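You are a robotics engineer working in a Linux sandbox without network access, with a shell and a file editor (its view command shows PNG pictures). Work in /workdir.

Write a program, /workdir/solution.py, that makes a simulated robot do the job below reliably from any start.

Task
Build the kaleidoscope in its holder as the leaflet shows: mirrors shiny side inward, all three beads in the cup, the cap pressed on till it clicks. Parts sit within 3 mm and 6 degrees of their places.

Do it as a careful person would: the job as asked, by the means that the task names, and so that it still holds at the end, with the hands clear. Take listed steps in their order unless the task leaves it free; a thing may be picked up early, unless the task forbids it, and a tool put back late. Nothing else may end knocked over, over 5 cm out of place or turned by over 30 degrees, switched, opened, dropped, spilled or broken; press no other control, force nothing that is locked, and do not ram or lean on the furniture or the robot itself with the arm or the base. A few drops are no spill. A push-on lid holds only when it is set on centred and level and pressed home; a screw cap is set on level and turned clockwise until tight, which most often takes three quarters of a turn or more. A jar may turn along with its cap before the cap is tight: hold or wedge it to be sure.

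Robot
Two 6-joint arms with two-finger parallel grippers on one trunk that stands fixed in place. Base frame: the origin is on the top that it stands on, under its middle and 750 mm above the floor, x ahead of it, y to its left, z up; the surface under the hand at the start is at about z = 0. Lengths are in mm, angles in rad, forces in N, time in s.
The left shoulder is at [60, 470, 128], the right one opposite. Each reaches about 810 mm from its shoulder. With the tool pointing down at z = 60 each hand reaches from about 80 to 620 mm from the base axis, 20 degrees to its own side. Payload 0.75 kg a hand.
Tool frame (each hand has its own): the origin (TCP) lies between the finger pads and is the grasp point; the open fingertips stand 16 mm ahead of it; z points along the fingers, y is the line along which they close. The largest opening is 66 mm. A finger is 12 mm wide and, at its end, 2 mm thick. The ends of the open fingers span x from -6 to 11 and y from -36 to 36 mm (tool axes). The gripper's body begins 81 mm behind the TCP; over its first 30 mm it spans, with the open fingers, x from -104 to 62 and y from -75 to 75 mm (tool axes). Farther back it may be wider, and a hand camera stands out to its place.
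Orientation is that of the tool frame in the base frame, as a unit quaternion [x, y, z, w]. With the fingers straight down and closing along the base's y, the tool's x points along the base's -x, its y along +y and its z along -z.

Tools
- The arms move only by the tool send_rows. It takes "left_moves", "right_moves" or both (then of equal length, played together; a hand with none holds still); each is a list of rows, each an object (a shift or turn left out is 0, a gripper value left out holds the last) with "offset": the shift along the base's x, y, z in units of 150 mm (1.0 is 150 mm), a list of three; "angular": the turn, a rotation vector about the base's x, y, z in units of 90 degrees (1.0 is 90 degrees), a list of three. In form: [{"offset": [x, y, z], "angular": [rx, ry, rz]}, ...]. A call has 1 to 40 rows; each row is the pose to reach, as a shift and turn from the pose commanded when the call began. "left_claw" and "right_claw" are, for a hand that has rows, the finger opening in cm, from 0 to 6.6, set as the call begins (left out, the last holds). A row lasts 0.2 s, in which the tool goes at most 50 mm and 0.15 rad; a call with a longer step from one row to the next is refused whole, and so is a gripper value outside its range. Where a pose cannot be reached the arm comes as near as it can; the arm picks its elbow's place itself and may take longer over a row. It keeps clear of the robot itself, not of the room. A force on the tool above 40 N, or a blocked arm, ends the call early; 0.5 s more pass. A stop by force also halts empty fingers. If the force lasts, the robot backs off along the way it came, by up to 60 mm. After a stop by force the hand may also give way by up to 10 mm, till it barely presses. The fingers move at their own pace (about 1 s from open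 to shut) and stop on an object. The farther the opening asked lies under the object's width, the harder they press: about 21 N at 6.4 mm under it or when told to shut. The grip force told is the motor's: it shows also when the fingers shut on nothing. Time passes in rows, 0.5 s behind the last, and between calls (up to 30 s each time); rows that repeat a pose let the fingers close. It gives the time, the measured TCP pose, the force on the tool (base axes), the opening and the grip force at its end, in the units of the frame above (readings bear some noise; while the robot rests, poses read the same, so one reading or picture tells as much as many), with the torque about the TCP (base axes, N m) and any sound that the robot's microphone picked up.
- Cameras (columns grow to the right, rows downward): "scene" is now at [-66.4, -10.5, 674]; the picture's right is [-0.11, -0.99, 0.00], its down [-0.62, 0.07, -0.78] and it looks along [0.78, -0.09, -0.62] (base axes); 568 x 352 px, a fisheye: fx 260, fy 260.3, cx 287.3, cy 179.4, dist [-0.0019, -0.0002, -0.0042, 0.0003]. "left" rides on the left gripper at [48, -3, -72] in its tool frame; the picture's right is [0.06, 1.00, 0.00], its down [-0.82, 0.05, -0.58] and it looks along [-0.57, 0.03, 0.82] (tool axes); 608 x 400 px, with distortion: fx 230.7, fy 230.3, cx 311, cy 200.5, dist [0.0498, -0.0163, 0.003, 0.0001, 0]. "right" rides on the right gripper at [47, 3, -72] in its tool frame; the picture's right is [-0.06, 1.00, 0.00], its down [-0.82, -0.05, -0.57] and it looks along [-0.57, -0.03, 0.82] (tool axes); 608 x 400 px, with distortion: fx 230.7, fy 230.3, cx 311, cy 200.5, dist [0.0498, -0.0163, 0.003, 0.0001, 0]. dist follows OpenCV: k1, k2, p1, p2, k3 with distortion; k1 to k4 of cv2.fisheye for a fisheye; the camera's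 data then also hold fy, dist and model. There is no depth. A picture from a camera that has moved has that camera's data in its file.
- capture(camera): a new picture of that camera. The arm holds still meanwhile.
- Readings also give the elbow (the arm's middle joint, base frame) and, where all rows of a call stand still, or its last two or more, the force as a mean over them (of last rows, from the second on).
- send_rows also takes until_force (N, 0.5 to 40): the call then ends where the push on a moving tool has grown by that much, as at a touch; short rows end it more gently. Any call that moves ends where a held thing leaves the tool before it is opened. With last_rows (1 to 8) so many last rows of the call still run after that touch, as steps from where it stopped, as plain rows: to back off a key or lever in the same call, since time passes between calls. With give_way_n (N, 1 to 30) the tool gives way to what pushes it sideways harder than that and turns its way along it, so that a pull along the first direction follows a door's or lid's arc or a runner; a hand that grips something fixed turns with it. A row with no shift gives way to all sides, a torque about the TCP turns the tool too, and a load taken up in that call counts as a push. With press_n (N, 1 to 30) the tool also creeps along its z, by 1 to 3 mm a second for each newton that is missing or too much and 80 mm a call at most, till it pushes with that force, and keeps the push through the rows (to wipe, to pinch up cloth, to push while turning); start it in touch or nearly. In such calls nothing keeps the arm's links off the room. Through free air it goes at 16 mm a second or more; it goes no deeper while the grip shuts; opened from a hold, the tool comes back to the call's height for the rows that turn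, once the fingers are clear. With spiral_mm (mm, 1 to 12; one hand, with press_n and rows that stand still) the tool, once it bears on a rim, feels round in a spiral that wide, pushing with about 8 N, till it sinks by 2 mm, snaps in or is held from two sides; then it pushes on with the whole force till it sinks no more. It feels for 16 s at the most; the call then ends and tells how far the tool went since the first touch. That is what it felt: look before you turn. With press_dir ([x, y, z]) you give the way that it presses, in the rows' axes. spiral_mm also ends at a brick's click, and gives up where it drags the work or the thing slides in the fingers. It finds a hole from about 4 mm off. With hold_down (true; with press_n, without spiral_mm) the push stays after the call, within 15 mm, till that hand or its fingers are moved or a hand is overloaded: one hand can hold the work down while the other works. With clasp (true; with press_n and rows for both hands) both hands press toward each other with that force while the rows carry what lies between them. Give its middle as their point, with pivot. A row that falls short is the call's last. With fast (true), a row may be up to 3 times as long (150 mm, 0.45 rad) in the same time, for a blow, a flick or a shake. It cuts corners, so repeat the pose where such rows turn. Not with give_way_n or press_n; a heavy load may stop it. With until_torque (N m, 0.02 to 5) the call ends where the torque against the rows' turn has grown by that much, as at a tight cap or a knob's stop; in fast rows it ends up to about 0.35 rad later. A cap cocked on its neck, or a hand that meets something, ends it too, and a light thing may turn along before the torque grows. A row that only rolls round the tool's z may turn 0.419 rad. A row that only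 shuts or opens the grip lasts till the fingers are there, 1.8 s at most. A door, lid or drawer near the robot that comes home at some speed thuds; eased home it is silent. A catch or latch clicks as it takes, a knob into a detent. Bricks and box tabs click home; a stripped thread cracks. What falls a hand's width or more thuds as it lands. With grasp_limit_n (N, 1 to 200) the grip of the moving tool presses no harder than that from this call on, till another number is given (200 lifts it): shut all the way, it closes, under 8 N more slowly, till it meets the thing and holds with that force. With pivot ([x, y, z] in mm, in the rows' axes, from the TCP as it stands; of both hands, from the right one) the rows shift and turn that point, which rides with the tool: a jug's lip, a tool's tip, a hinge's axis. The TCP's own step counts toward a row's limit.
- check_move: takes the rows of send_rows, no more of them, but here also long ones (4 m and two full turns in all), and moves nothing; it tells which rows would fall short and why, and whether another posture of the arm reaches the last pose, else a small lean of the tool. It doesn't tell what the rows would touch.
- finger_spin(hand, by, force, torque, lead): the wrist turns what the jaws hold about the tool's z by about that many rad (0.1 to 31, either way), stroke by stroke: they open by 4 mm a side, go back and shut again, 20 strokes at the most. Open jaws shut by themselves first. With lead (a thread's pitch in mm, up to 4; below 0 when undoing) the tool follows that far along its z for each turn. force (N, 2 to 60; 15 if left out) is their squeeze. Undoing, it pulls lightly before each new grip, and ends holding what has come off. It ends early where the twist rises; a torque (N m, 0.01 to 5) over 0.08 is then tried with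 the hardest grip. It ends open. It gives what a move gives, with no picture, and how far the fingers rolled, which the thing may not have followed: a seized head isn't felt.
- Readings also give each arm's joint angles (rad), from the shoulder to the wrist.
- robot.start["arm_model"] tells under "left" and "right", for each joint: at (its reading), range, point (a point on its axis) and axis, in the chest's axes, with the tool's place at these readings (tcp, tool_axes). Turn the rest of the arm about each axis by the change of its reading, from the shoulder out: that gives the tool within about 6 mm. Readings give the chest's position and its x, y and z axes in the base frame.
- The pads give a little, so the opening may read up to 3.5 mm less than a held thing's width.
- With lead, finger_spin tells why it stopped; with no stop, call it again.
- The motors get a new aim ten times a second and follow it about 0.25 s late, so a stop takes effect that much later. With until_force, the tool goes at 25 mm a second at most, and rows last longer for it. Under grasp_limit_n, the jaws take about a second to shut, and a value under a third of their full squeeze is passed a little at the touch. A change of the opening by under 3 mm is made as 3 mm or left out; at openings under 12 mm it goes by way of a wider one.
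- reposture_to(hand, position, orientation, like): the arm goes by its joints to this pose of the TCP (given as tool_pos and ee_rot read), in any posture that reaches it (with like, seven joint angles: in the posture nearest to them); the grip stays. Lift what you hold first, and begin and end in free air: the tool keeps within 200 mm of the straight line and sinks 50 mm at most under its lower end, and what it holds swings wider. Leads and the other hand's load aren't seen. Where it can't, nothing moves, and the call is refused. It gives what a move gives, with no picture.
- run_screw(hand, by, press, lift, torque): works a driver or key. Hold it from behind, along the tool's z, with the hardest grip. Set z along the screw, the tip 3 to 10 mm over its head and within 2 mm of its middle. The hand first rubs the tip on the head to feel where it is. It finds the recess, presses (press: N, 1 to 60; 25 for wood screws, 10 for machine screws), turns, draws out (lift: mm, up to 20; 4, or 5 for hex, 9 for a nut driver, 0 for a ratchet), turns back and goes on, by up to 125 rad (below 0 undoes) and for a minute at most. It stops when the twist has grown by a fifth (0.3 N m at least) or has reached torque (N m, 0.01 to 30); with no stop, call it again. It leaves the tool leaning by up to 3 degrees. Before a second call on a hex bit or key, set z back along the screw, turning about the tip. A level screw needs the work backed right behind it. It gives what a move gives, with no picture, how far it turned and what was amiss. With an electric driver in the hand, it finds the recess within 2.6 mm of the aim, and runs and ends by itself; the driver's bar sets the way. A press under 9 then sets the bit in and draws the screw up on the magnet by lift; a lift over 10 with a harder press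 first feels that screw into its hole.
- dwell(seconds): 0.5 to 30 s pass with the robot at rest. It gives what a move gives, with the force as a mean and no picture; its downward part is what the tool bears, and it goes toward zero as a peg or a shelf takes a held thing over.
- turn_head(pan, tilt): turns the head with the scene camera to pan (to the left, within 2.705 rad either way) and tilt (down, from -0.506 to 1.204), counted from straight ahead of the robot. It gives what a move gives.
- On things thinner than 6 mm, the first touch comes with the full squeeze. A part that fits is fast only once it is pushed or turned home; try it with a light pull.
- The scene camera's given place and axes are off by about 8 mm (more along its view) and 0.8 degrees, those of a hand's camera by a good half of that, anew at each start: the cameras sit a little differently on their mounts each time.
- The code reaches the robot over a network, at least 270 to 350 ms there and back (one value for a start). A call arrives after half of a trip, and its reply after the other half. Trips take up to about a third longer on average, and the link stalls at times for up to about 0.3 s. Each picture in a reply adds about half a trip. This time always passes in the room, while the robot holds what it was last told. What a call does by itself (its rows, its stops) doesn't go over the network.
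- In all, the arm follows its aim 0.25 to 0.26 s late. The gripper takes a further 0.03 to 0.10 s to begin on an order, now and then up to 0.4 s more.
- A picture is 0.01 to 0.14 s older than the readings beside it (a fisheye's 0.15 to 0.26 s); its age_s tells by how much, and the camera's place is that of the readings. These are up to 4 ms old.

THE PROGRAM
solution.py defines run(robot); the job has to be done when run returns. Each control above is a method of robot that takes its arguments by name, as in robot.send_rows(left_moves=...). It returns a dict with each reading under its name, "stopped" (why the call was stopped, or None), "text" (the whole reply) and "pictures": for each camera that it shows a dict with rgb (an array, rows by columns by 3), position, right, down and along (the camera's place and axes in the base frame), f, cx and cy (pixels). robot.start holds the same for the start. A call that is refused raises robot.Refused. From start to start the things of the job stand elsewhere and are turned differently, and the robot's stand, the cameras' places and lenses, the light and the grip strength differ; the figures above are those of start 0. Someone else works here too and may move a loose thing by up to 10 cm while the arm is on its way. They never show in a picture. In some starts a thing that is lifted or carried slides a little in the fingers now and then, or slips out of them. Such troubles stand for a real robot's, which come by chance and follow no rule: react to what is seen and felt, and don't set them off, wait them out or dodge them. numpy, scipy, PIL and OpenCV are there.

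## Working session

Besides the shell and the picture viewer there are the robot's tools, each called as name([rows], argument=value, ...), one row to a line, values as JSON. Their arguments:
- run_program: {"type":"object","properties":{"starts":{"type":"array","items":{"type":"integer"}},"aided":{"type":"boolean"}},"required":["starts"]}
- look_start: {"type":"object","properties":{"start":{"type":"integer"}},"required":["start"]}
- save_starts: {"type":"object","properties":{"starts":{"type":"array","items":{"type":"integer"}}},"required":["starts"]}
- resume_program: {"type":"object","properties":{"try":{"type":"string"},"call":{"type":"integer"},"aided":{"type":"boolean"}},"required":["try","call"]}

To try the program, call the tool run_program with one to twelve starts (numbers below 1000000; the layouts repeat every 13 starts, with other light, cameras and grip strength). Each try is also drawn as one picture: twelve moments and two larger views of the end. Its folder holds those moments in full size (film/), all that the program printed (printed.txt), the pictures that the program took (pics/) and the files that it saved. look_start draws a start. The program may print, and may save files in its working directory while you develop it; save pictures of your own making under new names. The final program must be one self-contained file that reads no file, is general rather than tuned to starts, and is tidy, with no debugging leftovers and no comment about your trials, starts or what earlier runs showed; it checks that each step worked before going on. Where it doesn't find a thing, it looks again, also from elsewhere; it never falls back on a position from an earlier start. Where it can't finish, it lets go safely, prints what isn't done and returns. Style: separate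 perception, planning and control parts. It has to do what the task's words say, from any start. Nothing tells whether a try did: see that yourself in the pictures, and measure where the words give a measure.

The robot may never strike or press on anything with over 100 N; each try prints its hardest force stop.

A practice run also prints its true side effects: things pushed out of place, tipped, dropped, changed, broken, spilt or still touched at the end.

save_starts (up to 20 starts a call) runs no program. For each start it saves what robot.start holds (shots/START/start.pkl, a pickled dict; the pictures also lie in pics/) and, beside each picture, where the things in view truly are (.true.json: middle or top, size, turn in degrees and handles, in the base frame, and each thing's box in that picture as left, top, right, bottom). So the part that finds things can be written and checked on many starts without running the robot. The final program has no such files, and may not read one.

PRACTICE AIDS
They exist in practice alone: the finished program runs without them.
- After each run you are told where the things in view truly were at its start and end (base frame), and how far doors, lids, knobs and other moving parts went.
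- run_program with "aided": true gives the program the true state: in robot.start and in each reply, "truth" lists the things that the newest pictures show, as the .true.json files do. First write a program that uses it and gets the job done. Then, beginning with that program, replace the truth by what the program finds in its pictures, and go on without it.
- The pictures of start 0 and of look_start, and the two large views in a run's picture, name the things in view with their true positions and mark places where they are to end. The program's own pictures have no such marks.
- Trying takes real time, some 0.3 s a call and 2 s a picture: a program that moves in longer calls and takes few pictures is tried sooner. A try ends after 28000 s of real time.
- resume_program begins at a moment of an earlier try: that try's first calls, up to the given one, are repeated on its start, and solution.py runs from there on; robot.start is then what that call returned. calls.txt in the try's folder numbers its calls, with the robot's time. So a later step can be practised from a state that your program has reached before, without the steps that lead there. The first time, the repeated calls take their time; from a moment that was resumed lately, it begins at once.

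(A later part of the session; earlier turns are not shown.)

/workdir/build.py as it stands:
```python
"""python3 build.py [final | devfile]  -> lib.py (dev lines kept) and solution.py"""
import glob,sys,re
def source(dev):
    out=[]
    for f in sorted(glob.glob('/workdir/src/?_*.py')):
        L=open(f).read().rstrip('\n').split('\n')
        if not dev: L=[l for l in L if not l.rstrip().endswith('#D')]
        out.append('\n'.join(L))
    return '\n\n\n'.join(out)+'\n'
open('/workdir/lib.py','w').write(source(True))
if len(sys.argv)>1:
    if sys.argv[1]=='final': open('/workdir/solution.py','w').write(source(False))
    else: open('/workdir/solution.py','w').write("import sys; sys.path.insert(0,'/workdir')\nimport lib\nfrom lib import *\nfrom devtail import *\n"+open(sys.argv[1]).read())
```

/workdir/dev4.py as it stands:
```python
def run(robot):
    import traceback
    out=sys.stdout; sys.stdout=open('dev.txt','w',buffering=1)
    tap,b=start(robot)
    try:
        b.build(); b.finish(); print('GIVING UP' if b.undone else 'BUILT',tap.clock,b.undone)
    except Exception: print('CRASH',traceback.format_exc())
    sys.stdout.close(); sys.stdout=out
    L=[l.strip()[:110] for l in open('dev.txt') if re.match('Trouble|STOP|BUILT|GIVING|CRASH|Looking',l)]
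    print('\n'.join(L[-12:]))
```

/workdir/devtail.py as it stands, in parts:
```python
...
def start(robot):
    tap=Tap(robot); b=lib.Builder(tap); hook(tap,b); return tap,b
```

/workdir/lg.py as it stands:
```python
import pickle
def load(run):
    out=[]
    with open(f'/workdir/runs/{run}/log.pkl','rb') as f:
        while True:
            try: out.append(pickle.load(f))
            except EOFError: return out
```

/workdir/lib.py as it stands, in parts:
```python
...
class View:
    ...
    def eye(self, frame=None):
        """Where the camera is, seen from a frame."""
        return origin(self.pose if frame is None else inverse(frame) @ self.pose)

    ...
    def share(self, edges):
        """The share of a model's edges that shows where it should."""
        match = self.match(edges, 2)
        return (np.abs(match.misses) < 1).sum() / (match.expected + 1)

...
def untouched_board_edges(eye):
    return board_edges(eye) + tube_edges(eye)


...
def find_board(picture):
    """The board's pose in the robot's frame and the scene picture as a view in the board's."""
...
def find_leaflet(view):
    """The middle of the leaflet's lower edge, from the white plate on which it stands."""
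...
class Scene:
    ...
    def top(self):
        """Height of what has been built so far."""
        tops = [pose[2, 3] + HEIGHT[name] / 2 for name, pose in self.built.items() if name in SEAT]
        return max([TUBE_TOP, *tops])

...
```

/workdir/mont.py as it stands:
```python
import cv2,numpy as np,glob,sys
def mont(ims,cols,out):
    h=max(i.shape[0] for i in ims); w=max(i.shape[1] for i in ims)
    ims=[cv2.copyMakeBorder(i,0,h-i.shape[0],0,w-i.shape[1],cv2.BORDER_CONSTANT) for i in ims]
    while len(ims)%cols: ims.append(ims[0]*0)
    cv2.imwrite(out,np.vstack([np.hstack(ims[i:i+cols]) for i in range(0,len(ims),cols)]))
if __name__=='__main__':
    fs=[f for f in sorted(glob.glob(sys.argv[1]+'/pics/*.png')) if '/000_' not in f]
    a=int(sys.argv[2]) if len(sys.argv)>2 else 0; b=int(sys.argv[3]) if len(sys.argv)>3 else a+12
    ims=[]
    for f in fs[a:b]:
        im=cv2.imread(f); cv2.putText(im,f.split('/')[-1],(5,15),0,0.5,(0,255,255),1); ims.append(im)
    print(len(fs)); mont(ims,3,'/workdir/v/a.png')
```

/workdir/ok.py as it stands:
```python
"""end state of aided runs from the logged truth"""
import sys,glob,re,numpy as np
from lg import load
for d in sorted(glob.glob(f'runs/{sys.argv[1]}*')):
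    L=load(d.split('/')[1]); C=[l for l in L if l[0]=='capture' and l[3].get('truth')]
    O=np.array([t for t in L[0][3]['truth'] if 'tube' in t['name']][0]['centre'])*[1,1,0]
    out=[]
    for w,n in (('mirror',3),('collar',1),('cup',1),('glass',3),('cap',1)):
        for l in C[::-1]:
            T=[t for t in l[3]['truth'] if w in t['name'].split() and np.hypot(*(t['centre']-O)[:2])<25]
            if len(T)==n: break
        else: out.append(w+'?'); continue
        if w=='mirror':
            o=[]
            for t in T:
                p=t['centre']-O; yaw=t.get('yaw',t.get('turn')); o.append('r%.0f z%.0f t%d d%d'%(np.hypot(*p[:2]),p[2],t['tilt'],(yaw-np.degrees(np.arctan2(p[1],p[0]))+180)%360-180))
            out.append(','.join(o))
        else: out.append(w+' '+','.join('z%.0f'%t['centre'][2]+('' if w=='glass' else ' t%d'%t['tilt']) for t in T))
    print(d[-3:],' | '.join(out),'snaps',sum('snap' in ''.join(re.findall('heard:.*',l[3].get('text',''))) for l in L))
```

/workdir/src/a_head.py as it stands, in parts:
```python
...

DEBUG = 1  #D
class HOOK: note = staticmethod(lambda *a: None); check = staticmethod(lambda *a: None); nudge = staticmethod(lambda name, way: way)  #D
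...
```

```bash
cd /workdir && python3 - <<'EOF'
import cv2,glob
from mont import mont
fs=[f for f in sorted(glob.glob('runs/028_start112385/pics/*.png')) if '/000_' not in f][:17]
ims=[]
for f in fs:
    if 'scene' in f and '036' in f: continue
    im=cv2.imread(f); im=cv2.resize(im,None,fx=.62,fy=.62,interpolation=cv2.INTER_AREA); cv2.putText(im,f.split('/')[-1],(5,15),0,0.5,(0,255,255),1); ims.append(im)
mont(ims,4,'v/a.png')
EOF
python3 build.py dev4.py; sed -i 's/^DEBUG = 1  #D/DEBUG = 1  #D/' src/a_head.py
```

```text
(no output)
```

View /workdir/v/a.png

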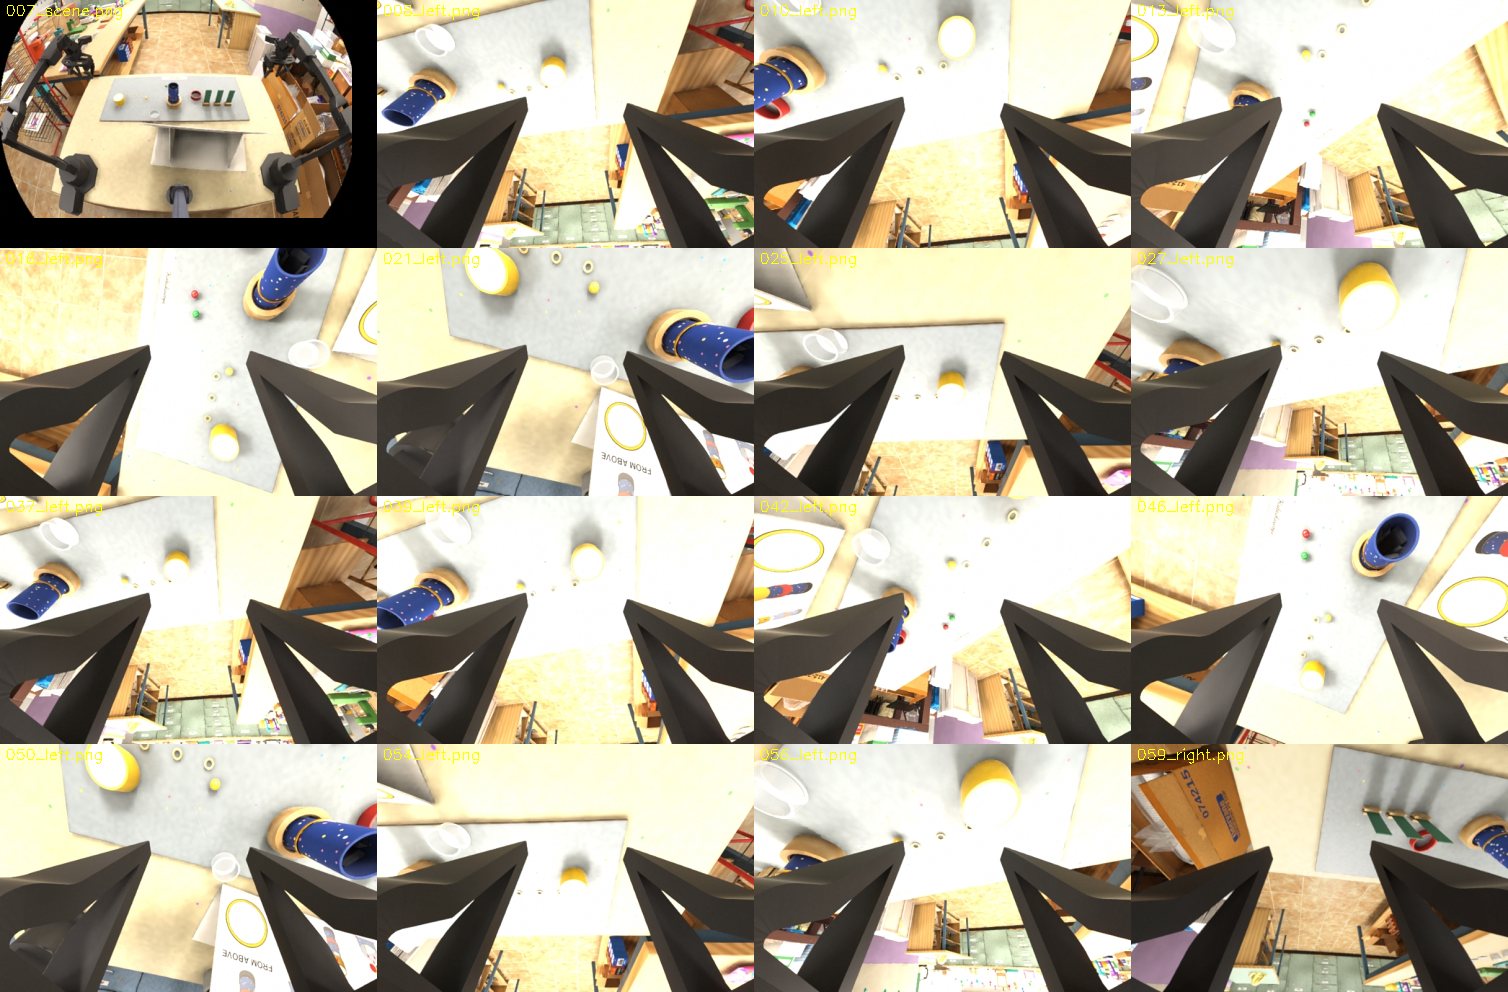

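save_starts(starts=[1000,1001,1002,1003,1004,1005,1006,1007,1008,1009,1010,1011,1012,1013,1014,1015,1016,1017,1018,1019])

```text
shots/1000: start.pkl, pics/000_scene.true.json, pics/000_right.true.json, pics/000_left.true.json
shots/1001: start.pkl, pics/000_scene.true.json, pics/000_right.true.json, pics/000_left.true.json
shots/1002: start.pkl, pics/000_scene.true.json, pics/000_right.true.json, pics/000_left.true.json
shots/1003: start.pkl, pics/000_scene.true.json, pics/000_right.true.json, pics/000_left.true.json
shots/1004: start.pkl, pics/000_scene.true.json, pics/000_right.true.json, pics/000_left.true.json
shots/1005: start.pkl, pics/000_scene.true.json, pics/000_right.true.json, pics/000_left.true.json
shots/1006: start.pkl, pics/000_scene.true.json, pics/000_right.true.json, pics/000_left.true.json
shots/1007: start.pkl, pics/000_scene.true.json, pics/000_right.true.json, pics/000_left.true.json
shots/1008: start.pkl, pics/000_scene.true.json, pics/000_right.true.json, pics/000_left.true.json
shots/1009: start.pkl, pics/000_scene.true.json, pics/000_right.true.json, pics/000_left.true.json
shots/1010: start.pkl, pics/000_scene.true.json, pics/000_right.true.json, pics/000_left.true.json
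shots/1011: start.pkl, pics/000_scene.true.json, pics/000_right.true.json, pics/000_left.true.json
shots/1012: start.pkl, pics/000_scene.true.json, pics/000_right.true.json, pics/000_left.true.json
shots/1013: start.pkl, pics/000_scene.true.json, pics/000_right.true.json, pics/000_left.true.json
shots/1014: start.pkl, pics/000_scene.true.json, pics/000_right.true.json, pics/000_left.true.json
shots/1015: start.pkl, pics/000_scene.true.json, pics/000_right.true.json, pics/000_left.true.json
shots/1016: start.pkl, pics/000_scene.true.json, pics/000_right.true.json, pics/000_left.true.json
shots/1017: start.pkl, pics/000_scene.true.json, pics/000_right.true.json, pics/000_left.true.json
shots/1018: start.pkl, pics/000_scene.true.json, pics/000_right.true.json, pics/000_left.true.json
shots/1019: start.pkl, pics/000_scene.true.json, pics/000_right.true.json, pics/000_left.true.json
```

```bash
cd /workdir; ls shots | tr '\n' ' '; ls shots/1000 shots/1000/pics
```

```text
0 1 10 1000 1001 1002 1003 1004 1005 1006 1007 1008 1009 1010 1011 1012 1013 1014 1015 1016 1017 1018 1019 11 12 13 14 15 16 17 18 19 2 20 21 22 23 24 25 3 4 5 6 7 8 9 shots/1000:
pics
start.pkl

shots/1000/pics:
000_left.json
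000_left.png
000_left.true.json
000_right.json
000_right.png
000_right.true.json
000_scene.json
000_scene.png
000_scene.true.json
```

save_starts(starts=[1020,1021,1022,1023,1024,1025,1026,1027,1028,1029,1030,1031,1032,1033,1034,1035,1036,1037,1038,1039])

```text
shots/1020: start.pkl, pics/000_scene.true.json, pics/000_right.true.json, pics/000_left.true.json
shots/1021: start.pkl, pics/000_scene.true.json, pics/000_right.true.json, pics/000_left.true.json
shots/1022: start.pkl, pics/000_scene.true.json, pics/000_right.true.json, pics/000_left.true.json
shots/1023: start.pkl, pics/000_scene.true.json, pics/000_right.true.json, pics/000_left.true.json
shots/1024: start.pkl, pics/000_scene.true.json, pics/000_right.true.json, pics/000_left.true.json
shots/1025: start.pkl, pics/000_scene.true.json, pics/000_right.true.json, pics/000_left.true.json
shots/1026: start.pkl, pics/000_scene.true.json, pics/000_right.true.json, pics/000_left.true.json
shots/1027: start.pkl, pics/000_scene.true.json, pics/000_right.true.json, pics/000_left.true.json
shots/1028: start.pkl, pics/000_scene.true.json, pics/000_right.true.json, pics/000_left.true.json
shots/1029: start.pkl, pics/000_scene.true.json, pics/000_right.true.json, pics/000_left.true.json
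shots/1030: start.pkl, pics/000_scene.true.json, pics/000_right.true.json, pics/000_left.true.json
shots/1031: start.pkl, pics/000_scene.true.json, pics/000_right.true.json, pics/000_left.true.json
shots/1032: start.pkl, pics/000_scene.true.json, pics/000_right.true.json, pics/000_left.true.json
shots/1033: start.pkl, pics/000_scene.true.json, pics/000_right.true.json, pics/000_left.true.json
shots/1034: start.pkl, pics/000_scene.true.json, pics/000_right.true.json, pics/000_left.true.json
shots/1035: start.pkl, pics/000_scene.true.json, pics/000_right.true.json, pics/000_left.true.json
shots/1036: start.pkl, pics/000_scene.true.json, pics/000_right.true.json, pics/000_left.true.json
shots/1037: start.pkl, pics/000_scene.true.json, pics/000_right.true.json, pics/000_left.true.json
shots/1038: start.pkl, pics/000_scene.true.json, pics/000_right.true.json, pics/000_left.true.json
shots/1039: start.pkl, pics/000_scene.true.json, pics/000_right.true.json, pics/000_left.true.json
```

save_starts(starts=[1040,1041,1042,1043,1044,1045,1046,1047,1048,1049,1050,1051,1052,1053,1054,1055,1056,1057,1058,1059])

```text
shots/1040: start.pkl, pics/000_scene.true.json, pics/000_right.true.json, pics/000_left.true.json
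shots/1041: start.pkl, pics/000_scene.true.json, pics/000_right.true.json, pics/000_left.true.json
shots/1042: start.pkl, pics/000_scene.true.json, pics/000_right.true.json, pics/000_left.true.json
shots/1043: start.pkl, pics/000_scene.true.json, pics/000_right.true.json, pics/000_left.true.json
shots/1044: start.pkl, pics/000_scene.true.json, pics/000_right.true.json, pics/000_left.true.json
shots/1045: start.pkl, pics/000_scene.true.json, pics/000_right.true.json, pics/000_left.true.json
shots/1046: start.pkl, pics/000_scene.true.json, pics/000_right.true.json, pics/000_left.true.json
shots/1047: start.pkl, pics/000_scene.true.json, pics/000_right.true.json, pics/000_left.true.json
shots/1048: start.pkl, pics/000_scene.true.json, pics/000_right.true.json, pics/000_left.true.json
shots/1049: start.pkl, pics/000_scene.true.json, pics/000_right.true.json, pics/000_left.true.json
shots/1050: start.pkl, pics/000_scene.true.json, pics/000_right.true.json, pics/000_left.true.json
shots/1051: start.pkl, pics/000_scene.true.json, pics/000_right.true.json, pics/000_left.true.json
shots/1052: start.pkl, pics/000_scene.true.json, pics/000_right.true.json, pics/000_left.true.json
shots/1053: start.pkl, pics/000_scene.true.json, pics/000_right.true.json, pics/000_left.true.json
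shots/1054: start.pkl, pics/000_scene.true.json, pics/000_right.true.json, pics/000_left.true.json
shots/1055: start.pkl, pics/000_scene.true.json, pics/000_right.true.json, pics/000_left.true.json
shots/1056: start.pkl, pics/000_scene.true.json, pics/000_right.true.json, pics/000_left.true.json
shots/1057: start.pkl, pics/000_scene.true.json, pics/000_right.true.json, pics/000_left.true.json
shots/1058: start.pkl, pics/000_scene.true.json, pics/000_right.true.json, pics/000_left.true.json
shots/1059: start.pkl, pics/000_scene.true.json, pics/000_right.true.json, pics/000_left.true.json
```

save_starts(starts=[1060,1061,1062,1063,1064,1065,1066,1067,1068,1069,1070,1071,1072,1073,1074,1075,1076,1077,1078,1079])

```text
shots/1060: start.pkl, pics/000_scene.true.json, pics/000_right.true.json, pics/000_left.true.json
shots/1061: start.pkl, pics/000_scene.true.json, pics/000_right.true.json, pics/000_left.true.json
shots/1062: start.pkl, pics/000_scene.true.json, pics/000_right.true.json, pics/000_left.true.json
shots/1063: start.pkl, pics/000_scene.true.json, pics/000_right.true.json, pics/000_left.true.json
shots/1064: start.pkl, pics/000_scene.true.json, pics/000_right.true.json, pics/000_left.true.json
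shots/1065: start.pkl, pics/000_scene.true.json, pics/000_right.true.json, pics/000_left.true.json
shots/1066: start.pkl, pics/000_scene.true.json, pics/000_right.true.json, pics/000_left.true.json
shots/1067: start.pkl, pics/000_scene.true.json, pics/000_right.true.json, pics/000_left.true.json
shots/1068: start.pkl, pics/000_scene.true.json, pics/000_right.true.json, pics/000_left.true.json
shots/1069: start.pkl, pics/000_scene.true.json, pics/000_right.true.json, pics/000_left.true.json
shots/1070: start.pkl, pics/000_scene.true.json, pics/000_right.true.json, pics/000_left.true.json
shots/1071: start.pkl, pics/000_scene.true.json, pics/000_right.true.json, pics/000_left.true.json
shots/1072: start.pkl, pics/000_scene.true.json, pics/000_right.true.json, pics/000_left.true.json
shots/1073: start.pkl, pics/000_scene.true.json, pics/000_right.true.json, pics/000_left.true.json
shots/1074: start.pkl, pics/000_scene.true.json, pics/000_right.true.json, pics/000_left.true.json
shots/1075: start.pkl, pics/000_scene.true.json, pics/000_right.true.json, pics/000_left.true.json
shots/1076: start.pkl, pics/000_scene.true.json, pics/000_right.true.json, pics/000_left.true.json
shots/1077: start.pkl, pics/000_scene.true.json, pics/000_right.true.json, pics/000_left.true.json
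shots/1078: start.pkl, pics/000_scene.true.json, pics/000_right.true.json, pics/000_left.true.json
shots/1079: start.pkl, pics/000_scene.true.json, pics/000_right.true.json, pics/000_left.true.json
```

save_starts(starts=[1080,1081,1082,1083,1084,1085,1086,1087,1088,1089,1090,1091,1092,1093,1094,1095,1096,1097,1098,1099])

```text
shots/1080: start.pkl, pics/000_scene.true.json, pics/000_right.true.json, pics/000_left.true.json
shots/1081: start.pkl, pics/000_scene.true.json, pics/000_right.true.json, pics/000_left.true.json
shots/1082: start.pkl, pics/000_scene.true.json, pics/000_right.true.json, pics/000_left.true.json
shots/1083: start.pkl, pics/000_scene.true.json, pics/000_right.true.json, pics/000_left.true.json
shots/1084: start.pkl, pics/000_scene.true.json, pics/000_right.true.json, pics/000_left.true.json
shots/1085: start.pkl, pics/000_scene.true.json, pics/000_right.true.json, pics/000_left.true.json
shots/1086: start.pkl, pics/000_scene.true.json, pics/000_right.true.json, pics/000_left.true.json
shots/1087: start.pkl, pics/000_scene.true.json, pics/000_right.true.json, pics/000_left.true.json
shots/1088: start.pkl, pics/000_scene.true.json, pics/000_right.true.json, pics/000_left.true.json
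shots/1089: start.pkl, pics/000_scene.true.json, pics/000_right.true.json, pics/000_left.true.json
shots/1090: start.pkl, pics/000_scene.true.json, pics/000_right.true.json, pics/000_left.true.json
shots/1091: start.pkl, pics/000_scene.true.json, pics/000_right.true.json, pics/000_left.true.json
shots/1092: start.pkl, pics/000_scene.true.json, pics/000_right.true.json, pics/000_left.true.json
shots/1093: start.pkl, pics/000_scene.true.json, pics/000_right.true.json, pics/000_left.true.json
shots/1094: start.pkl, pics/000_scene.true.json, pics/000_right.true.json, pics/000_left.true.json
shots/1095: start.pkl, pics/000_scene.true.json, pics/000_right.true.json, pics/000_left.true.json
shots/1096: start.pkl, pics/000_scene.true.json, pics/000_right.true.json, pics/000_left.true.json
shots/1097: start.pkl, pics/000_scene.true.json, pics/000_right.true.json, pics/000_left.true.json
shots/1098: start.pkl, pics/000_scene.true.json, pics/000_right.true.json, pics/000_left.true.json
shots/1099: start.pkl, pics/000_scene.true.json, pics/000_right.true.json, pics/000_left.true.json
```

save_starts(starts=[1100,1101,1102,1103,1104,1105,1106,1107,1108,1109,1110,1111,1112,1113,1114,1115,1116,1117,1118,1119])

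```text
shots/1100: start.pkl, pics/000_scene.true.json, pics/000_right.true.json, pics/000_left.true.json
shots/1101: start.pkl, pics/000_scene.true.json, pics/000_right.true.json, pics/000_left.true.json
shots/1102: start.pkl, pics/000_scene.true.json, pics/000_right.true.json, pics/000_left.true.json
shots/1103: start.pkl, pics/000_scene.true.json, pics/000_right.true.json, pics/000_left.true.json
shots/1104: start.pkl, pics/000_scene.true.json, pics/000_right.true.json, pics/000_left.true.json
shots/1105: start.pkl, pics/000_scene.true.json, pics/000_right.true.json, pics/000_left.true.json
shots/1106: start.pkl, pics/000_scene.true.json, pics/000_right.true.json, pics/000_left.true.json
shots/1107: start.pkl, pics/000_scene.true.json, pics/000_right.true.json, pics/000_left.true.json
shots/1108: start.pkl, pics/000_scene.true.json, pics/000_right.true.json, pics/000_left.true.json
shots/1109: start.pkl, pics/000_scene.true.json, pics/000_right.true.json, pics/000_left.true.json
shots/1110: start.pkl, pics/000_scene.true.json, pics/000_right.true.json, pics/000_left.true.json
shots/1111: start.pkl, pics/000_scene.true.json, pics/000_right.true.json, pics/000_left.true.json
shots/1112: start.pkl, pics/000_scene.true.json, pics/000_right.true.json, pics/000_left.true.json
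shots/1113: start.pkl, pics/000_scene.true.json, pics/000_right.true.json, pics/000_left.true.json
shots/1114: start.pkl, pics/000_scene.true.json, pics/000_right.true.json, pics/000_left.true.json
shots/1115: start.pkl, pics/000_scene.true.json, pics/000_right.true.json, pics/000_left.true.json
shots/1116: start.pkl, pics/000_scene.true.json, pics/000_right.true.json, pics/000_left.true.json
shots/1117: start.pkl, pics/000_scene.true.json, pics/000_right.true.json, pics/000_left.true.json
shots/1118: start.pkl, pics/000_scene.true.json, pics/000_right.true.json, pics/000_left.true.json
shots/1119: start.pkl, pics/000_scene.true.json, pics/000_right.true.json, pics/000_left.true.json
```

```bash
cd /workdir && cat > t21.py <<'EOF'
import glob,cv2,numpy as np,pickle,re
def stats(f):
    im=cv2.imread(f).astype(np.float32); top=im[:150]; g=im.mean(2)
    fin=np.concatenate([im[330:390,130:200].reshape(-1,3),im[330:390,430:500].reshape(-1,3)])
    burnt=(top.min(2)>245).mean(); lit=np.percentile(top.mean(2),70)
    ok=(top.max(2)<245)&(top.min(2)>60); lg=np.log(top[ok]+1)
    warm=np.percentile(lg[:,2]-lg[:,0],20); green=np.median(lg[:,1]-(lg[:,0]+lg[:,2])/2)
    hp=g-cv2.GaussianBlur(g,None,1.5); noise=np.percentile(np.abs(hp[:150][ok]),40)
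    gr=np.hypot(cv2.Sobel(g,-1,1,0,ksize=1),cv2.Sobel(g,-1,0,1,ksize=1)); gb=cv2.GaussianBlur(g,None,2); gr2=np.hypot(cv2.Sobel(gb,-1,1,0,ksize=1),cv2.Sobel(gb,-1,0,1,ksize=1))
    m=gr2>np.percentile(gr2,99); sharp=np.median(gr[m]/gr2[m])
    return burnt,lit,warm,green,noise,sharp
rows=[]
for d in sorted(glob.glob('shots/1???'))+sorted(glob.glob('runs/02[0-2478]_*')):
    for c in ('left','right'): rows.append((('R' if 'runs' in d else '')+re.findall(r'\d+$',d)[0]+c[0],*stats(f'{d}/pics/000_{c}.png')))
for i,(n,sg) in [(1,('burnt',-1)),(2,('bright',-1)),(2,('dark',1)),(3,('warm',-1)),(3,('cool',1)),(4,('green',-1)),(4,('magenta',1)),(5,('noisy',-1)),(6,('blurred',1))]:
    print(n,'median %.2f |'%np.median([r[i] for r in rows]),' '.join('%s:%.2f'%(r[0],r[i]) for r in sorted(rows,key=lambda r:sg*r[i])[:9]))
EOF
python3 t21.py
cat > t22.py <<'EOF'
"""find_board + leaflet on start pictures"""
import glob,pickle,sys,numpy as np
from lib import *
for d in sorted(glob.glob('shots/1???'))[int(sys.argv[1])::2]:
    st=pickle.load(open(d+'/start.pkl','rb'))
    try:
        b,v=find_board(st['pictures']['scene']); s=v.share(untouched_board_edges(v.eye())); find_leaflet(v)
        if s<0.5: print(d,'share %.2f'%s)
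    except Trouble as t: print(d,t)
EOF
(timeout 500 python3 t22.py 0 > /tmp/a.txt 2>&1 & timeout 500 python3 t22.py 1 > /tmp/b.txt 2>&1; wait); cat /tmp/a.txt /tmp/b.txt | head -30
```

```text
burnt median 0.00 | 1119l:0.46 R48r:0.36 R822325l:0.23 R112385l:0.20 1116r:0.16 1015l:0.15 1030r:0.14 1016r:0.12 R112385r:0.11
bright median 181.00 | 1119l:254.33 R48r:254.00 1116r:248.67 R112385l:246.33 1030r:237.67 1000l:234.33 1015l:234.33 1027r:231.67 R77r:230.67
dark median 181.00 | 1008r:126.67 R174844r:129.00 R55l:129.67 1098r:132.00 1002l:133.33 1068l:137.33 R78r:137.33 1069l:137.67 R909258r:140.67
warm median 0.09 | 1099l:0.46 R61r:0.38 1099r:0.37 R136529l:0.37 1109l:0.35 1022l:0.35 1088l:0.34 1113l:0.32 R51l:0.31
cool median 0.09 | 1040r:-0.14 1103l:-0.11 R102r:-0.11 1008r:-0.10 1079r:-0.10 1069l:-0.09 1117l:-0.08 1053r:-0.08 R64r:-0.07
green median 0.07 | R79r:0.11 1089r:0.11 R800637l:0.11 R800637r:0.11 R45605r:0.10 1039r:0.10 1039l:0.10 R57l:0.10 1037r:0.10
magenta median 0.07 | 1048l:0.00 1054l:0.01 1015l:0.01 1116r:0.01 1040r:0.02 R78r:0.02 1074l:0.02 1118r:0.02 R79l:0.02
noisy median 0.71 | R112385l:1.57 1049r:1.45 R73l:1.42 1048r:1.41 1006r:1.39 1014r:1.39 R329812l:1.37 1062r:1.36 1061r:1.34
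blurred median 2.05 | 1100r:1.64 R2219l:1.69 R64l:1.69 1075r:1.70 1091r:1.70 1115r:1.72 R100r:1.73 1041l:1.73 R341073r:1.74
shots/1000 the leaflet is not in sight
shots/1038 the leaflet is not in sight
shots/1060 the leaflet is not in sight
shots/1064 the leaflet is not in sight
shots/1072 the leaflet is not in sight
shots/1084 the leaflet is not in sight
shots/1102 the leaflet is not in sight
shots/1112 the leaflet is not in sight
shots/1001 the leaflet is not in sight
shots/1005 the leaflet is not in sight
shots/1007 the leaflet is not in sight
shots/1017 the leaflet is not in sight
shots/1021 the leaflet is not in sight
shots/1025 the leaflet is not in sight
shots/1031 the leaflet is not in sight
shots/1047 the leaflet is not in sight
shots/1053 the leaflet is not in sight
shots/1065 the leaflet is not in sight
shots/1091 the leaflet is not in sight
shots/1115 the leaflet is not in sight
```

run_program(starts=[1119,1116,1030,1015,1000,1008,1099,1040,1100,1048,112385], aided=true)

```text
start 1119: the program ran to its end; ended at 763 s after 433 calls; force stops 0; side effects: none; picture: runs/035_start1119/film.png
truly, at the start (base frame, mm): mirror strip middle [459.0, -145.0, 67.0], turned 90.0 degrees; mirror strip middle [459.0, -205.0, 67.0], turned 90.0 degrees; mirror strip middle [459.0, -265.0, 67.0], turned 90.0 degrees; grip collar middle [566.0, -37.0, 20.0], turned -175.0 degrees; bead cup middle [389.0, -44.0, 27.0], turned 12.0 degrees; glass bead middle [504.0, 94.0, 17.0], turned -124.0 degrees; glass bead middle [621.0, 53.0, 17.0], turned -167.0 degrees; glass bead middle [617.0, 125.0, 17.0], turned 126.0 degrees; end cap middle [414.0, 299.0, 30.0], turned 10.0 degrees; kaleidoscope leaflet middle [212.0, 70.0, 133.0], turned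 87.0 degrees; kaleidoscope tube middle [470.0, 25.0, 75.0], turned 90.0 degrees; kaleidoscope board middle [530.0, 25.0, 22.0], turned 90.0 degrees
truly, at the end (base frame, mm): grip collar middle [469.0, 26.0, 86.0], turned 136.0 degrees; end cap middle [470.0, 25.0, 152.0], turned -69.0 degrees; kaleidoscope leaflet middle [212.0, 70.0, 133.0], turned 87.0 degrees; kaleidoscope tube middle [470.0, 25.0, 75.0], turned 91.0 degrees
BUILT 763.2 []

start 1116: the program ran to its end; ended at 797 s after 435 calls; force stops 0; side effects: none; picture: runs/035_start1116/film.png
truly, at the start (base frame, mm): mirror strip middle [459.0, -195.0, 67.0], turned 90.0 degrees; mirror strip middle [459.0, -255.0, 67.0], turned 90.0 degrees; mirror strip middle [459.0, -315.0, 67.0], turned 90.0 degrees; grip collar middle [529.0, -130.0, 20.0], turned -171.0 degrees; bead cup middle [392.0, -38.0, 27.0], turned -141.0 degrees; glass bead middle [601.0, 297.0, 17.0], turned -39.0 degrees; glass bead middle [501.0, 132.0, 17.0], turned 13.0 degrees; glass bead middle [584.0, -24.0, 17.0], turned 150.0 degrees; end cap middle [343.0, 213.0, 26.0], turned -107.0 degrees; kaleidoscope leaflet middle [175.0, -18.0, 133.0], turned 86.0 degrees; kaleidoscope tube middle [470.0, -25.0, 75.0], turned 90.0 degrees; kaleidoscope board middle [530.0, -25.0, 22.0], turned 90.0 degrees
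truly, at the end (base frame, mm): grip collar middle [470.0, -25.0, 86.0], turned 152.0 degrees; end cap middle [470.0, -25.0, 152.0], turned -72.0 degrees; kaleidoscope tube middle [470.0, -25.0, 75.0], turned 90.0 degrees
BUILT 797.2 []

start 1030: the program ran to its end; ended at 779 s after 428 calls; force stops 0; side effects: none; picture: runs/035_start1030/film.png
truly, at the start (base frame, mm): mirror strip middle [459.0, -245.0, 67.0], turned 90.0 degrees; mirror strip middle [459.0, -305.0, 67.0], turned 90.0 degrees; mirror strip middle [459.0, -365.0, 67.0], turned 90.0 degrees; grip collar middle [608.0, -199.0, 20.0], turned -168.0 degrees; bead cup middle [497.0, 65.0, 27.0], turned -98.0 degrees; glass bead middle [645.0, -80.0, 17.0], turned -118.0 degrees; glass bead middle [514.0, -171.0, 17.0], turned 133.0 degrees; end cap middle [376.0, -77.0, 30.0], turned 149.0 degrees; kaleidoscope leaflet middle [176.0, 26.0, 133.0], turned 94.0 degrees; kaleidoscope tube middle [470.0, -75.0, 75.0], turned 90.0 degrees; kaleidoscope board middle [530.0, -75.0, 22.0], turned 90.0 degrees
truly, at the end (base frame, mm): mirror strip middle [463.0, -85.0, 73.0], turned 149.0 degrees; grip collar middle [469.0, -76.0, 86.0], turned 151.0 degrees; bead cup middle [469.0, -76.0, 152.0], turned -162.0 degrees; glass bead middle [478.0, -75.0, 151.0], turned 171.0 degrees; glass bead middle [459.0, -68.0, 150.0], turned 84.0 degrees; glass bead middle [464.0, -85.0, 150.0], turned -29.0 degrees; end cap middle [469.0, -76.0, 152.0], turned 80.0 degrees; kaleidoscope tube middle [469.0, -76.0, 75.0], turned 89.0 degrees; kaleidoscope board middle [530.0, -75.0, 22.0], turned 90.0 degrees
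BUILT 779.2 []

start 1015: the program ran to its end; ended at 771 s after 426 calls; force stops 0; side effects: none; picture: runs/035_start1015/film.png
truly, at the start (base frame, mm): mirror strip middle [459.0, -145.0, 67.0], turned 90.0 degrees; mirror strip middle [459.0, -205.0, 67.0], turned 90.0 degrees; mirror strip middle [459.0, -265.0, 67.0], turned 90.0 degrees; grip collar middle [566.0, -37.0, 20.0], turned -175.0 degrees; bead cup middle [389.0, -44.0, 27.0], turned 12.0 degrees; glass bead middle [504.0, 94.0, 17.0], turned -124.0 degrees; glass bead middle [621.0, 53.0, 17.0], turned -167.0 degrees; glass bead middle [617.0, 125.0, 17.0], turned 126.0 degrees; end cap middle [414.0, 299.0, 30.0], turned 10.0 degrees; kaleidoscope leaflet middle [212.0, 70.0, 133.0], turned 87.0 degrees; kaleidoscope tube middle [470.0, 25.0, 75.0], turned 90.0 degrees; kaleidoscope board middle [530.0, 25.0, 22.0], turned 90.0 degrees
truly, at the end (base frame, mm): grip collar middle [470.0, 26.0, 86.0], turned 136.0 degrees; end cap middle [470.0, 25.0, 152.0], turned -79.0 degrees; kaleidoscope leaflet middle [212.0, 70.0, 133.0], turned 87.0 degrees; kaleidoscope tube middle [470.0, 25.0, 75.0], turned 90.0 degrees
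BUILT 771.1 []

start 1000: the program ran to its end; ended at 816 s after 438 calls; force stops 0; side effects: none; picture: runs/035_start1000/film.png
truly, at the start (base frame, mm): mirror strip middle [459.0, -145.0, 67.0], turned 90.0 degrees; mirror strip middle [459.0, -205.0, 67.0], turned 90.0 degrees; mirror strip middle [459.0, -265.0, 67.0], turned 90.0 degrees; grip collar middle [585.0, 96.0, 20.0], turned -2.0 degrees; bead cup middle [394.0, 80.0, 27.0], turned -144.0 degrees; glass bead middle [641.0, 168.0, 17.0], turned -44.0 degrees; glass bead middle [552.0, 166.0, 17.0], turned -54.0 degrees; end cap middle [462.0, 319.0, 30.0], turned 175.0 degrees; kaleidoscope leaflet middle [182.0, 93.0, 133.0], turned 86.0 degrees; kaleidoscope tube middle [470.0, 25.0, 75.0], turned 90.0 degrees; kaleidoscope board middle [530.0, 25.0, 22.0], turned 90.0 degrees
truly, at the end (base frame, mm): grip collar middle [470.0, 26.0, 86.0], turned -52.0 degrees; end cap middle [470.0, 25.0, 152.0], turned 85.0 degrees; kaleidoscope leaflet middle [182.0, 93.0, 133.0], turned 86.0 degrees; kaleidoscope tube middle [470.0, 25.0, 75.0], turned 90.0 degrees
BUILT 815.2 []

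start 1008: the program ran to its end; ended at 856 s after 468 calls; force stops 0; side effects: none; picture: runs/035_start1008/film.png
truly, at the start (base frame, mm): mirror strip middle [459.0, -245.0, 67.0], turned 90.0 degrees; mirror strip middle [459.0, -305.0, 67.0], turned 90.0 degrees; mirror strip middle [459.0, -365.0, 67.0], turned 90.0 degrees; grip collar middle [518.0, -333.0, 20.0], turned 88.0 degrees; bead cup middle [427.0, 54.0, 27.0], turned 21.0 degrees; glass bead middle [648.0, -137.0, 17.0], turned -89.0 degrees; glass bead middle [608.0, 240.0, 17.0], turned -106.0 degrees; glass bead middle [503.0, 109.0, 17.0], turned 48.0 degrees; end cap middle [472.0, 233.0, 30.0], turned 10.0 degrees; kaleidoscope leaflet middle [171.0, -96.0, 133.0], turned 88.0 degrees; kaleidoscope tube middle [470.0, -75.0, 75.0], turned 90.0 degrees; kaleidoscope board middle [530.0, -75.0, 22.0], turned 90.0 degrees
truly, at the end (base frame, mm): grip collar middle [470.0, -76.0, 86.0], turned 69.0 degrees; end cap middle [470.0, -76.0, 152.0], turned 10.0 degrees; kaleidoscope tube middle [470.0, -76.0, 75.0], turned 90.0 degrees; kaleidoscope leaflet middle [171.0, -96.0, 133.0], turned 88.0 degrees; kaleidoscope board middle [530.0, -75.0, 22.0], turned 90.0 degrees
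Trouble: the cap cannot be put on as it is held.
BUILT 855.7 []

start 1099: the program ran to its end; ended at 793 s after 442 calls; force stops 0; side effects: none; picture: runs/035_start1099/film.png
truly, at the start (base frame, mm): mirror strip middle [459.0, -245.0, 67.0], turned 90.0 degrees; mirror strip middle [459.0, -305.0, 67.0], turned 90.0 degrees; mirror strip middle [459.0, -365.0, 67.0], turned 90.0 degrees; grip collar middle [518.0, -333.0, 20.0], turned 88.0 degrees; bead cup middle [427.0, 54.0, 27.0], turned 21.0 degrees; glass bead middle [648.0, -137.0, 17.0], turned -89.0 degrees; glass bead middle [608.0, 240.0, 17.0], turned -106.0 degrees; glass bead middle [503.0, 109.0, 17.0], turned 48.0 degrees; end cap middle [472.0, 233.0, 30.0], turned 10.0 degrees; kaleidoscope leaflet middle [171.0, -96.0, 133.0], turned 88.0 degrees; kaleidoscope tube middle [470.0, -75.0, 75.0], turned 90.0 degrees; kaleidoscope board middle [530.0, -75.0, 22.0], turned 90.0 degrees
truly, at the end (base frame, mm): grip collar middle [470.0, -76.0, 86.0], turned 74.0 degrees; end cap middle [470.0, -76.0, 152.0], turned 10.0 degrees; kaleidoscope tube middle [470.0, -76.0, 75.0], turned 90.0 degrees; kaleidoscope leaflet middle [171.0, -96.0, 133.0], turned 88.0 degrees; kaleidoscope board middle [530.0, -75.0, 22.0], turned 90.0 degrees
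BUILT 792.6 []

start 1040: the program ran to its end; ended at 781 s after 431 calls; force stops 0; side effects: none; picture: runs/035_start1040/film.png
truly, at the start (base frame, mm): mirror strip middle [459.0, -145.0, 67.0], turned 90.0 degrees; mirror strip middle [459.0, -205.0, 67.0], turned 90.0 degrees; mirror strip middle [459.0, -265.0, 67.0], turned 90.0 degrees; grip collar middle [520.0, -96.0, 20.0], turned -171.0 degrees; bead cup middle [380.0, 118.0, 27.0], turned 119.0 degrees; glass bead middle [610.0, 32.0, 17.0], turned 141.0 degrees; glass bead middle [506.0, 178.0, 17.0], turned 41.0 degrees; glass bead middle [600.0, 71.0, 17.0], turned 56.0 degrees; end cap middle [487.0, 328.0, 30.0], turned 35.0 degrees; kaleidoscope leaflet middle [211.0, -97.0, 133.0], turned 84.0 degrees; kaleidoscope tube middle [470.0, 25.0, 75.0], turned 90.0 degrees; kaleidoscope board middle [530.0, 25.0, 22.0], turned 90.0 degrees
truly, at the end (base frame, mm): grip collar middle [470.0, 25.0, 86.0], turned 166.0 degrees; end cap middle [470.0, 25.0, 152.0], turned -22.0 degrees; kaleidoscope leaflet middle [211.0, -97.0, 133.0], turned 84.0 degrees; kaleidoscope tube middle [470.0, 25.0, 75.0], turned 90.0 degrees
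Trouble: the collar is no longer where it was.
BUILT 780.4 []

start 1100: the program ran to its end; ended at 789 s after 460 calls; force stops 0; side effects: none; picture: runs/035_start1100/film.png
truly, at the start (base frame, mm): mirror strip middle [459.0, -145.0, 67.0], turned 90.0 degrees; mirror strip middle [459.0, -205.0, 67.0], turned 90.0 degrees; mirror strip middle [459.0, -265.0, 67.0], turned 90.0 degrees; bead cup middle [399.0, -27.0, 27.0], turned -100.0 degrees; glass bead middle [583.0, 321.0, 17.0], turned 52.0 degrees; end cap middle [465.0, 219.0, 30.0], turned -64.0 degrees
truly, at the end (base frame, mm): grip collar middle [470.0, 26.0, 86.0], turned -170.0 degrees; end cap middle [470.0, 25.0, 152.0], turned -65.0 degrees; kaleidoscope tube middle [470.0, 25.0, 75.0], turned 90.0 degrees
Trouble: the yellow bead is no longer where it was.
BUILT 788.8 []

start 1048: the program ran to its end; ended at 779 s after 434 calls; force stops 0; side effects: none; picture: runs/035_start1048/film.png
truly, at the start (base frame, mm): mirror strip middle [459.0, -145.0, 67.0], turned 90.0 degrees; mirror strip middle [459.0, -205.0, 67.0], turned 90.0 degrees; mirror strip middle [459.0, -265.0, 67.0], turned 90.0 degrees; grip collar middle [594.0, 19.0, 20.0], turned -130.0 degrees; bead cup middle [399.0, -27.0, 27.0], turned -100.0 degrees; glass bead middle [583.0, 321.0, 17.0], turned 52.0 degrees; glass bead middle [582.0, 253.0, 17.0], turned -170.0 degrees; glass bead middle [543.0, 138.0, 17.0], turned -149.0 degrees; end cap middle [465.0, 219.0, 30.0], turned -64.0 degrees; kaleidoscope leaflet middle [213.0, 25.0, 133.0], turned 87.0 degrees; kaleidoscope tube middle [470.0, 25.0, 75.0], turned 90.0 degrees; kaleidoscope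 board middle [530.0, 25.0, 22.0], turned 90.0 degrees
truly, at the end (base frame, mm): grip collar middle [470.0, 25.0, 86.0], turned -170.0 degrees; end cap middle [470.0, 25.0, 152.0], turned -124.0 degrees; kaleidoscope tube middle [470.0, 25.0, 75.0], turned 90.0 degrees
BUILT 779.0 []

start 112385: the program ran to its end; ended at 906 s after 463 calls; force stops 0; side effects: none; picture: runs/035_start112385/film.png
truly, at the start (base frame, mm): mirror strip middle [459.0, -145.0, 67.0], turned 90.0 degrees; mirror strip middle [459.0, -205.0, 67.0], turned 90.0 degrees; mirror strip middle [459.0, -265.0, 67.0], turned 90.0 degrees; grip collar middle [520.0, -96.0, 20.0], turned -171.0 degrees; bead cup middle [380.0, 118.0, 27.0], turned 119.0 degrees; glass bead middle [610.0, 32.0, 17.0], turned 141.0 degrees; glass bead middle [506.0, 178.0, 17.0], turned 41.0 degrees; glass bead middle [600.0, 71.0, 17.0], turned 56.0 degrees; end cap middle [487.0, 328.0, 30.0], turned 35.0 degrees; kaleidoscope leaflet middle [211.0, -97.0, 133.0], turned 84.0 degrees; kaleidoscope tube middle [470.0, 25.0, 75.0], turned 90.0 degrees; kaleidoscope board middle [530.0, 25.0, 22.0], turned 90.0 degrees
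truly, at the end (base frame, mm): grip collar middle [470.0, 25.0, 86.0], turned -136.0 degrees; end cap middle [470.0, 25.0, 152.0], turned -40.0 degrees; kaleidoscope leaflet middle [211.0, -97.0, 133.0], turned 84.0 degrees; kaleidoscope tube middle [470.0, 25.0, 75.0], turned 90.0 degrees
Trouble: the left camera does not make out the board.
Trouble: the left camera does not make out the board.
BUILT 905.5 []
```

```bash
cd /workdir && ls && ls runs | tail -30 && python3 ok.py 035
```

```text
__pycache__
build.py
caps.py
crop.py
dbg.py
dev1.py
dev2.py
dev3.py
dev4.py
dev5.py
dev6.py
dev7.py
devtail.py
fr.py
fr2.py
fr3.py
held.py
lg.py
lib.py
lint.py
mont.py
ok.py
old
pics
rp.py
runs
shots
show.py
solution.py
src
start0
steps.py
t1.py
t10.py
t11.py
t12.py
t13.py
t14.py
t15.py
t16.py
t17.py
t18.py
t19.py
t2.py
t20.py
t21.py
t22.py
t3.py
t4.py
t5.py
t6.py
t7.py
t8.py
t9.py
tab.py
tr.py
v
vw.py
zs.py
027_start257770
027_start396526
027_start45605
027_start594102
027_start683069
027_start886540
027_start909258
028_start112385
028_start171136
028_start207858
028_start247973
028_start311216
028_start329812
028_start341073
028_start59651
028_start618474
028_start791955
028_start800637
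028_start822325
035_start1000
035_start1008
035_start1015
035_start1030
035_start1040
035_start1048
035_start1099
035_start1100
035_start1116
035_start1119
035_start112385
000 r12 z73 t0 d-90,r12 z73 t0 d-89,r12 z73 t0 d-90 | collar z86 t0 | cup z152 t0 | glass z151,z150,z151 | cap z152 t0 snaps 1
008 r13 z73 t0 d-91,r12 z73 t0 d-85,r11 z73 t0 d-94 | collar z86 t0 | cup z152 t0 | glass z151,z151,z151 | cap z152 t0 snaps 1
015 r13 z73 t0 d-88,r12 z73 t0 d-85,r11 z73 t0 d-90 | collar z86 t0 | cup z152 t0 | glass z151,z151,z150 | cap z152 t0 snaps 1
030 r11 z73 t0 d-98,r12 z73 t0 d-86,r11 z73 t0 d-91 | collar z86 t1 | cup z152 t0 | glass z151,z150,z150 | cap z152 t0 snaps 1
040 r13 z73 t0 d-88,r12 z73 t0 d-89,r11 z73 t0 d-95 | collar z86 t0 | cup z152 t0 | glass z151,z151,z151 | cap z152 t0 snaps 1
048 r11 z73 t0 d-86,r12 z73 t0 d-89,r11 z73 t0 d-95 | collar z86 t0 | cup z152 t0 | glass z150,z151,z151 | cap z152 t0 snaps 1
099 r13 z73 t0 d-91,r11 z73 t0 d-84,r12 z73 t0 d-90 | collar z86 t0 | cup z152 t0 | glass z151,z151,z151 | cap z152 t0 snaps 1Traceback (most recent call last):
  File "/workdir/ok.py", line 6, in <module>
    O=np.array([t for t in L[0][3]['truth'] if 'tube' in t['name']][0]['centre'])*[1,1,0]
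               ~~~~~~~~~~~~~~~~~~~~~~~~~~~~~~~~~~~~~~~~~~~~~~~~~~~~^^^
IndexError: list index out of range
```

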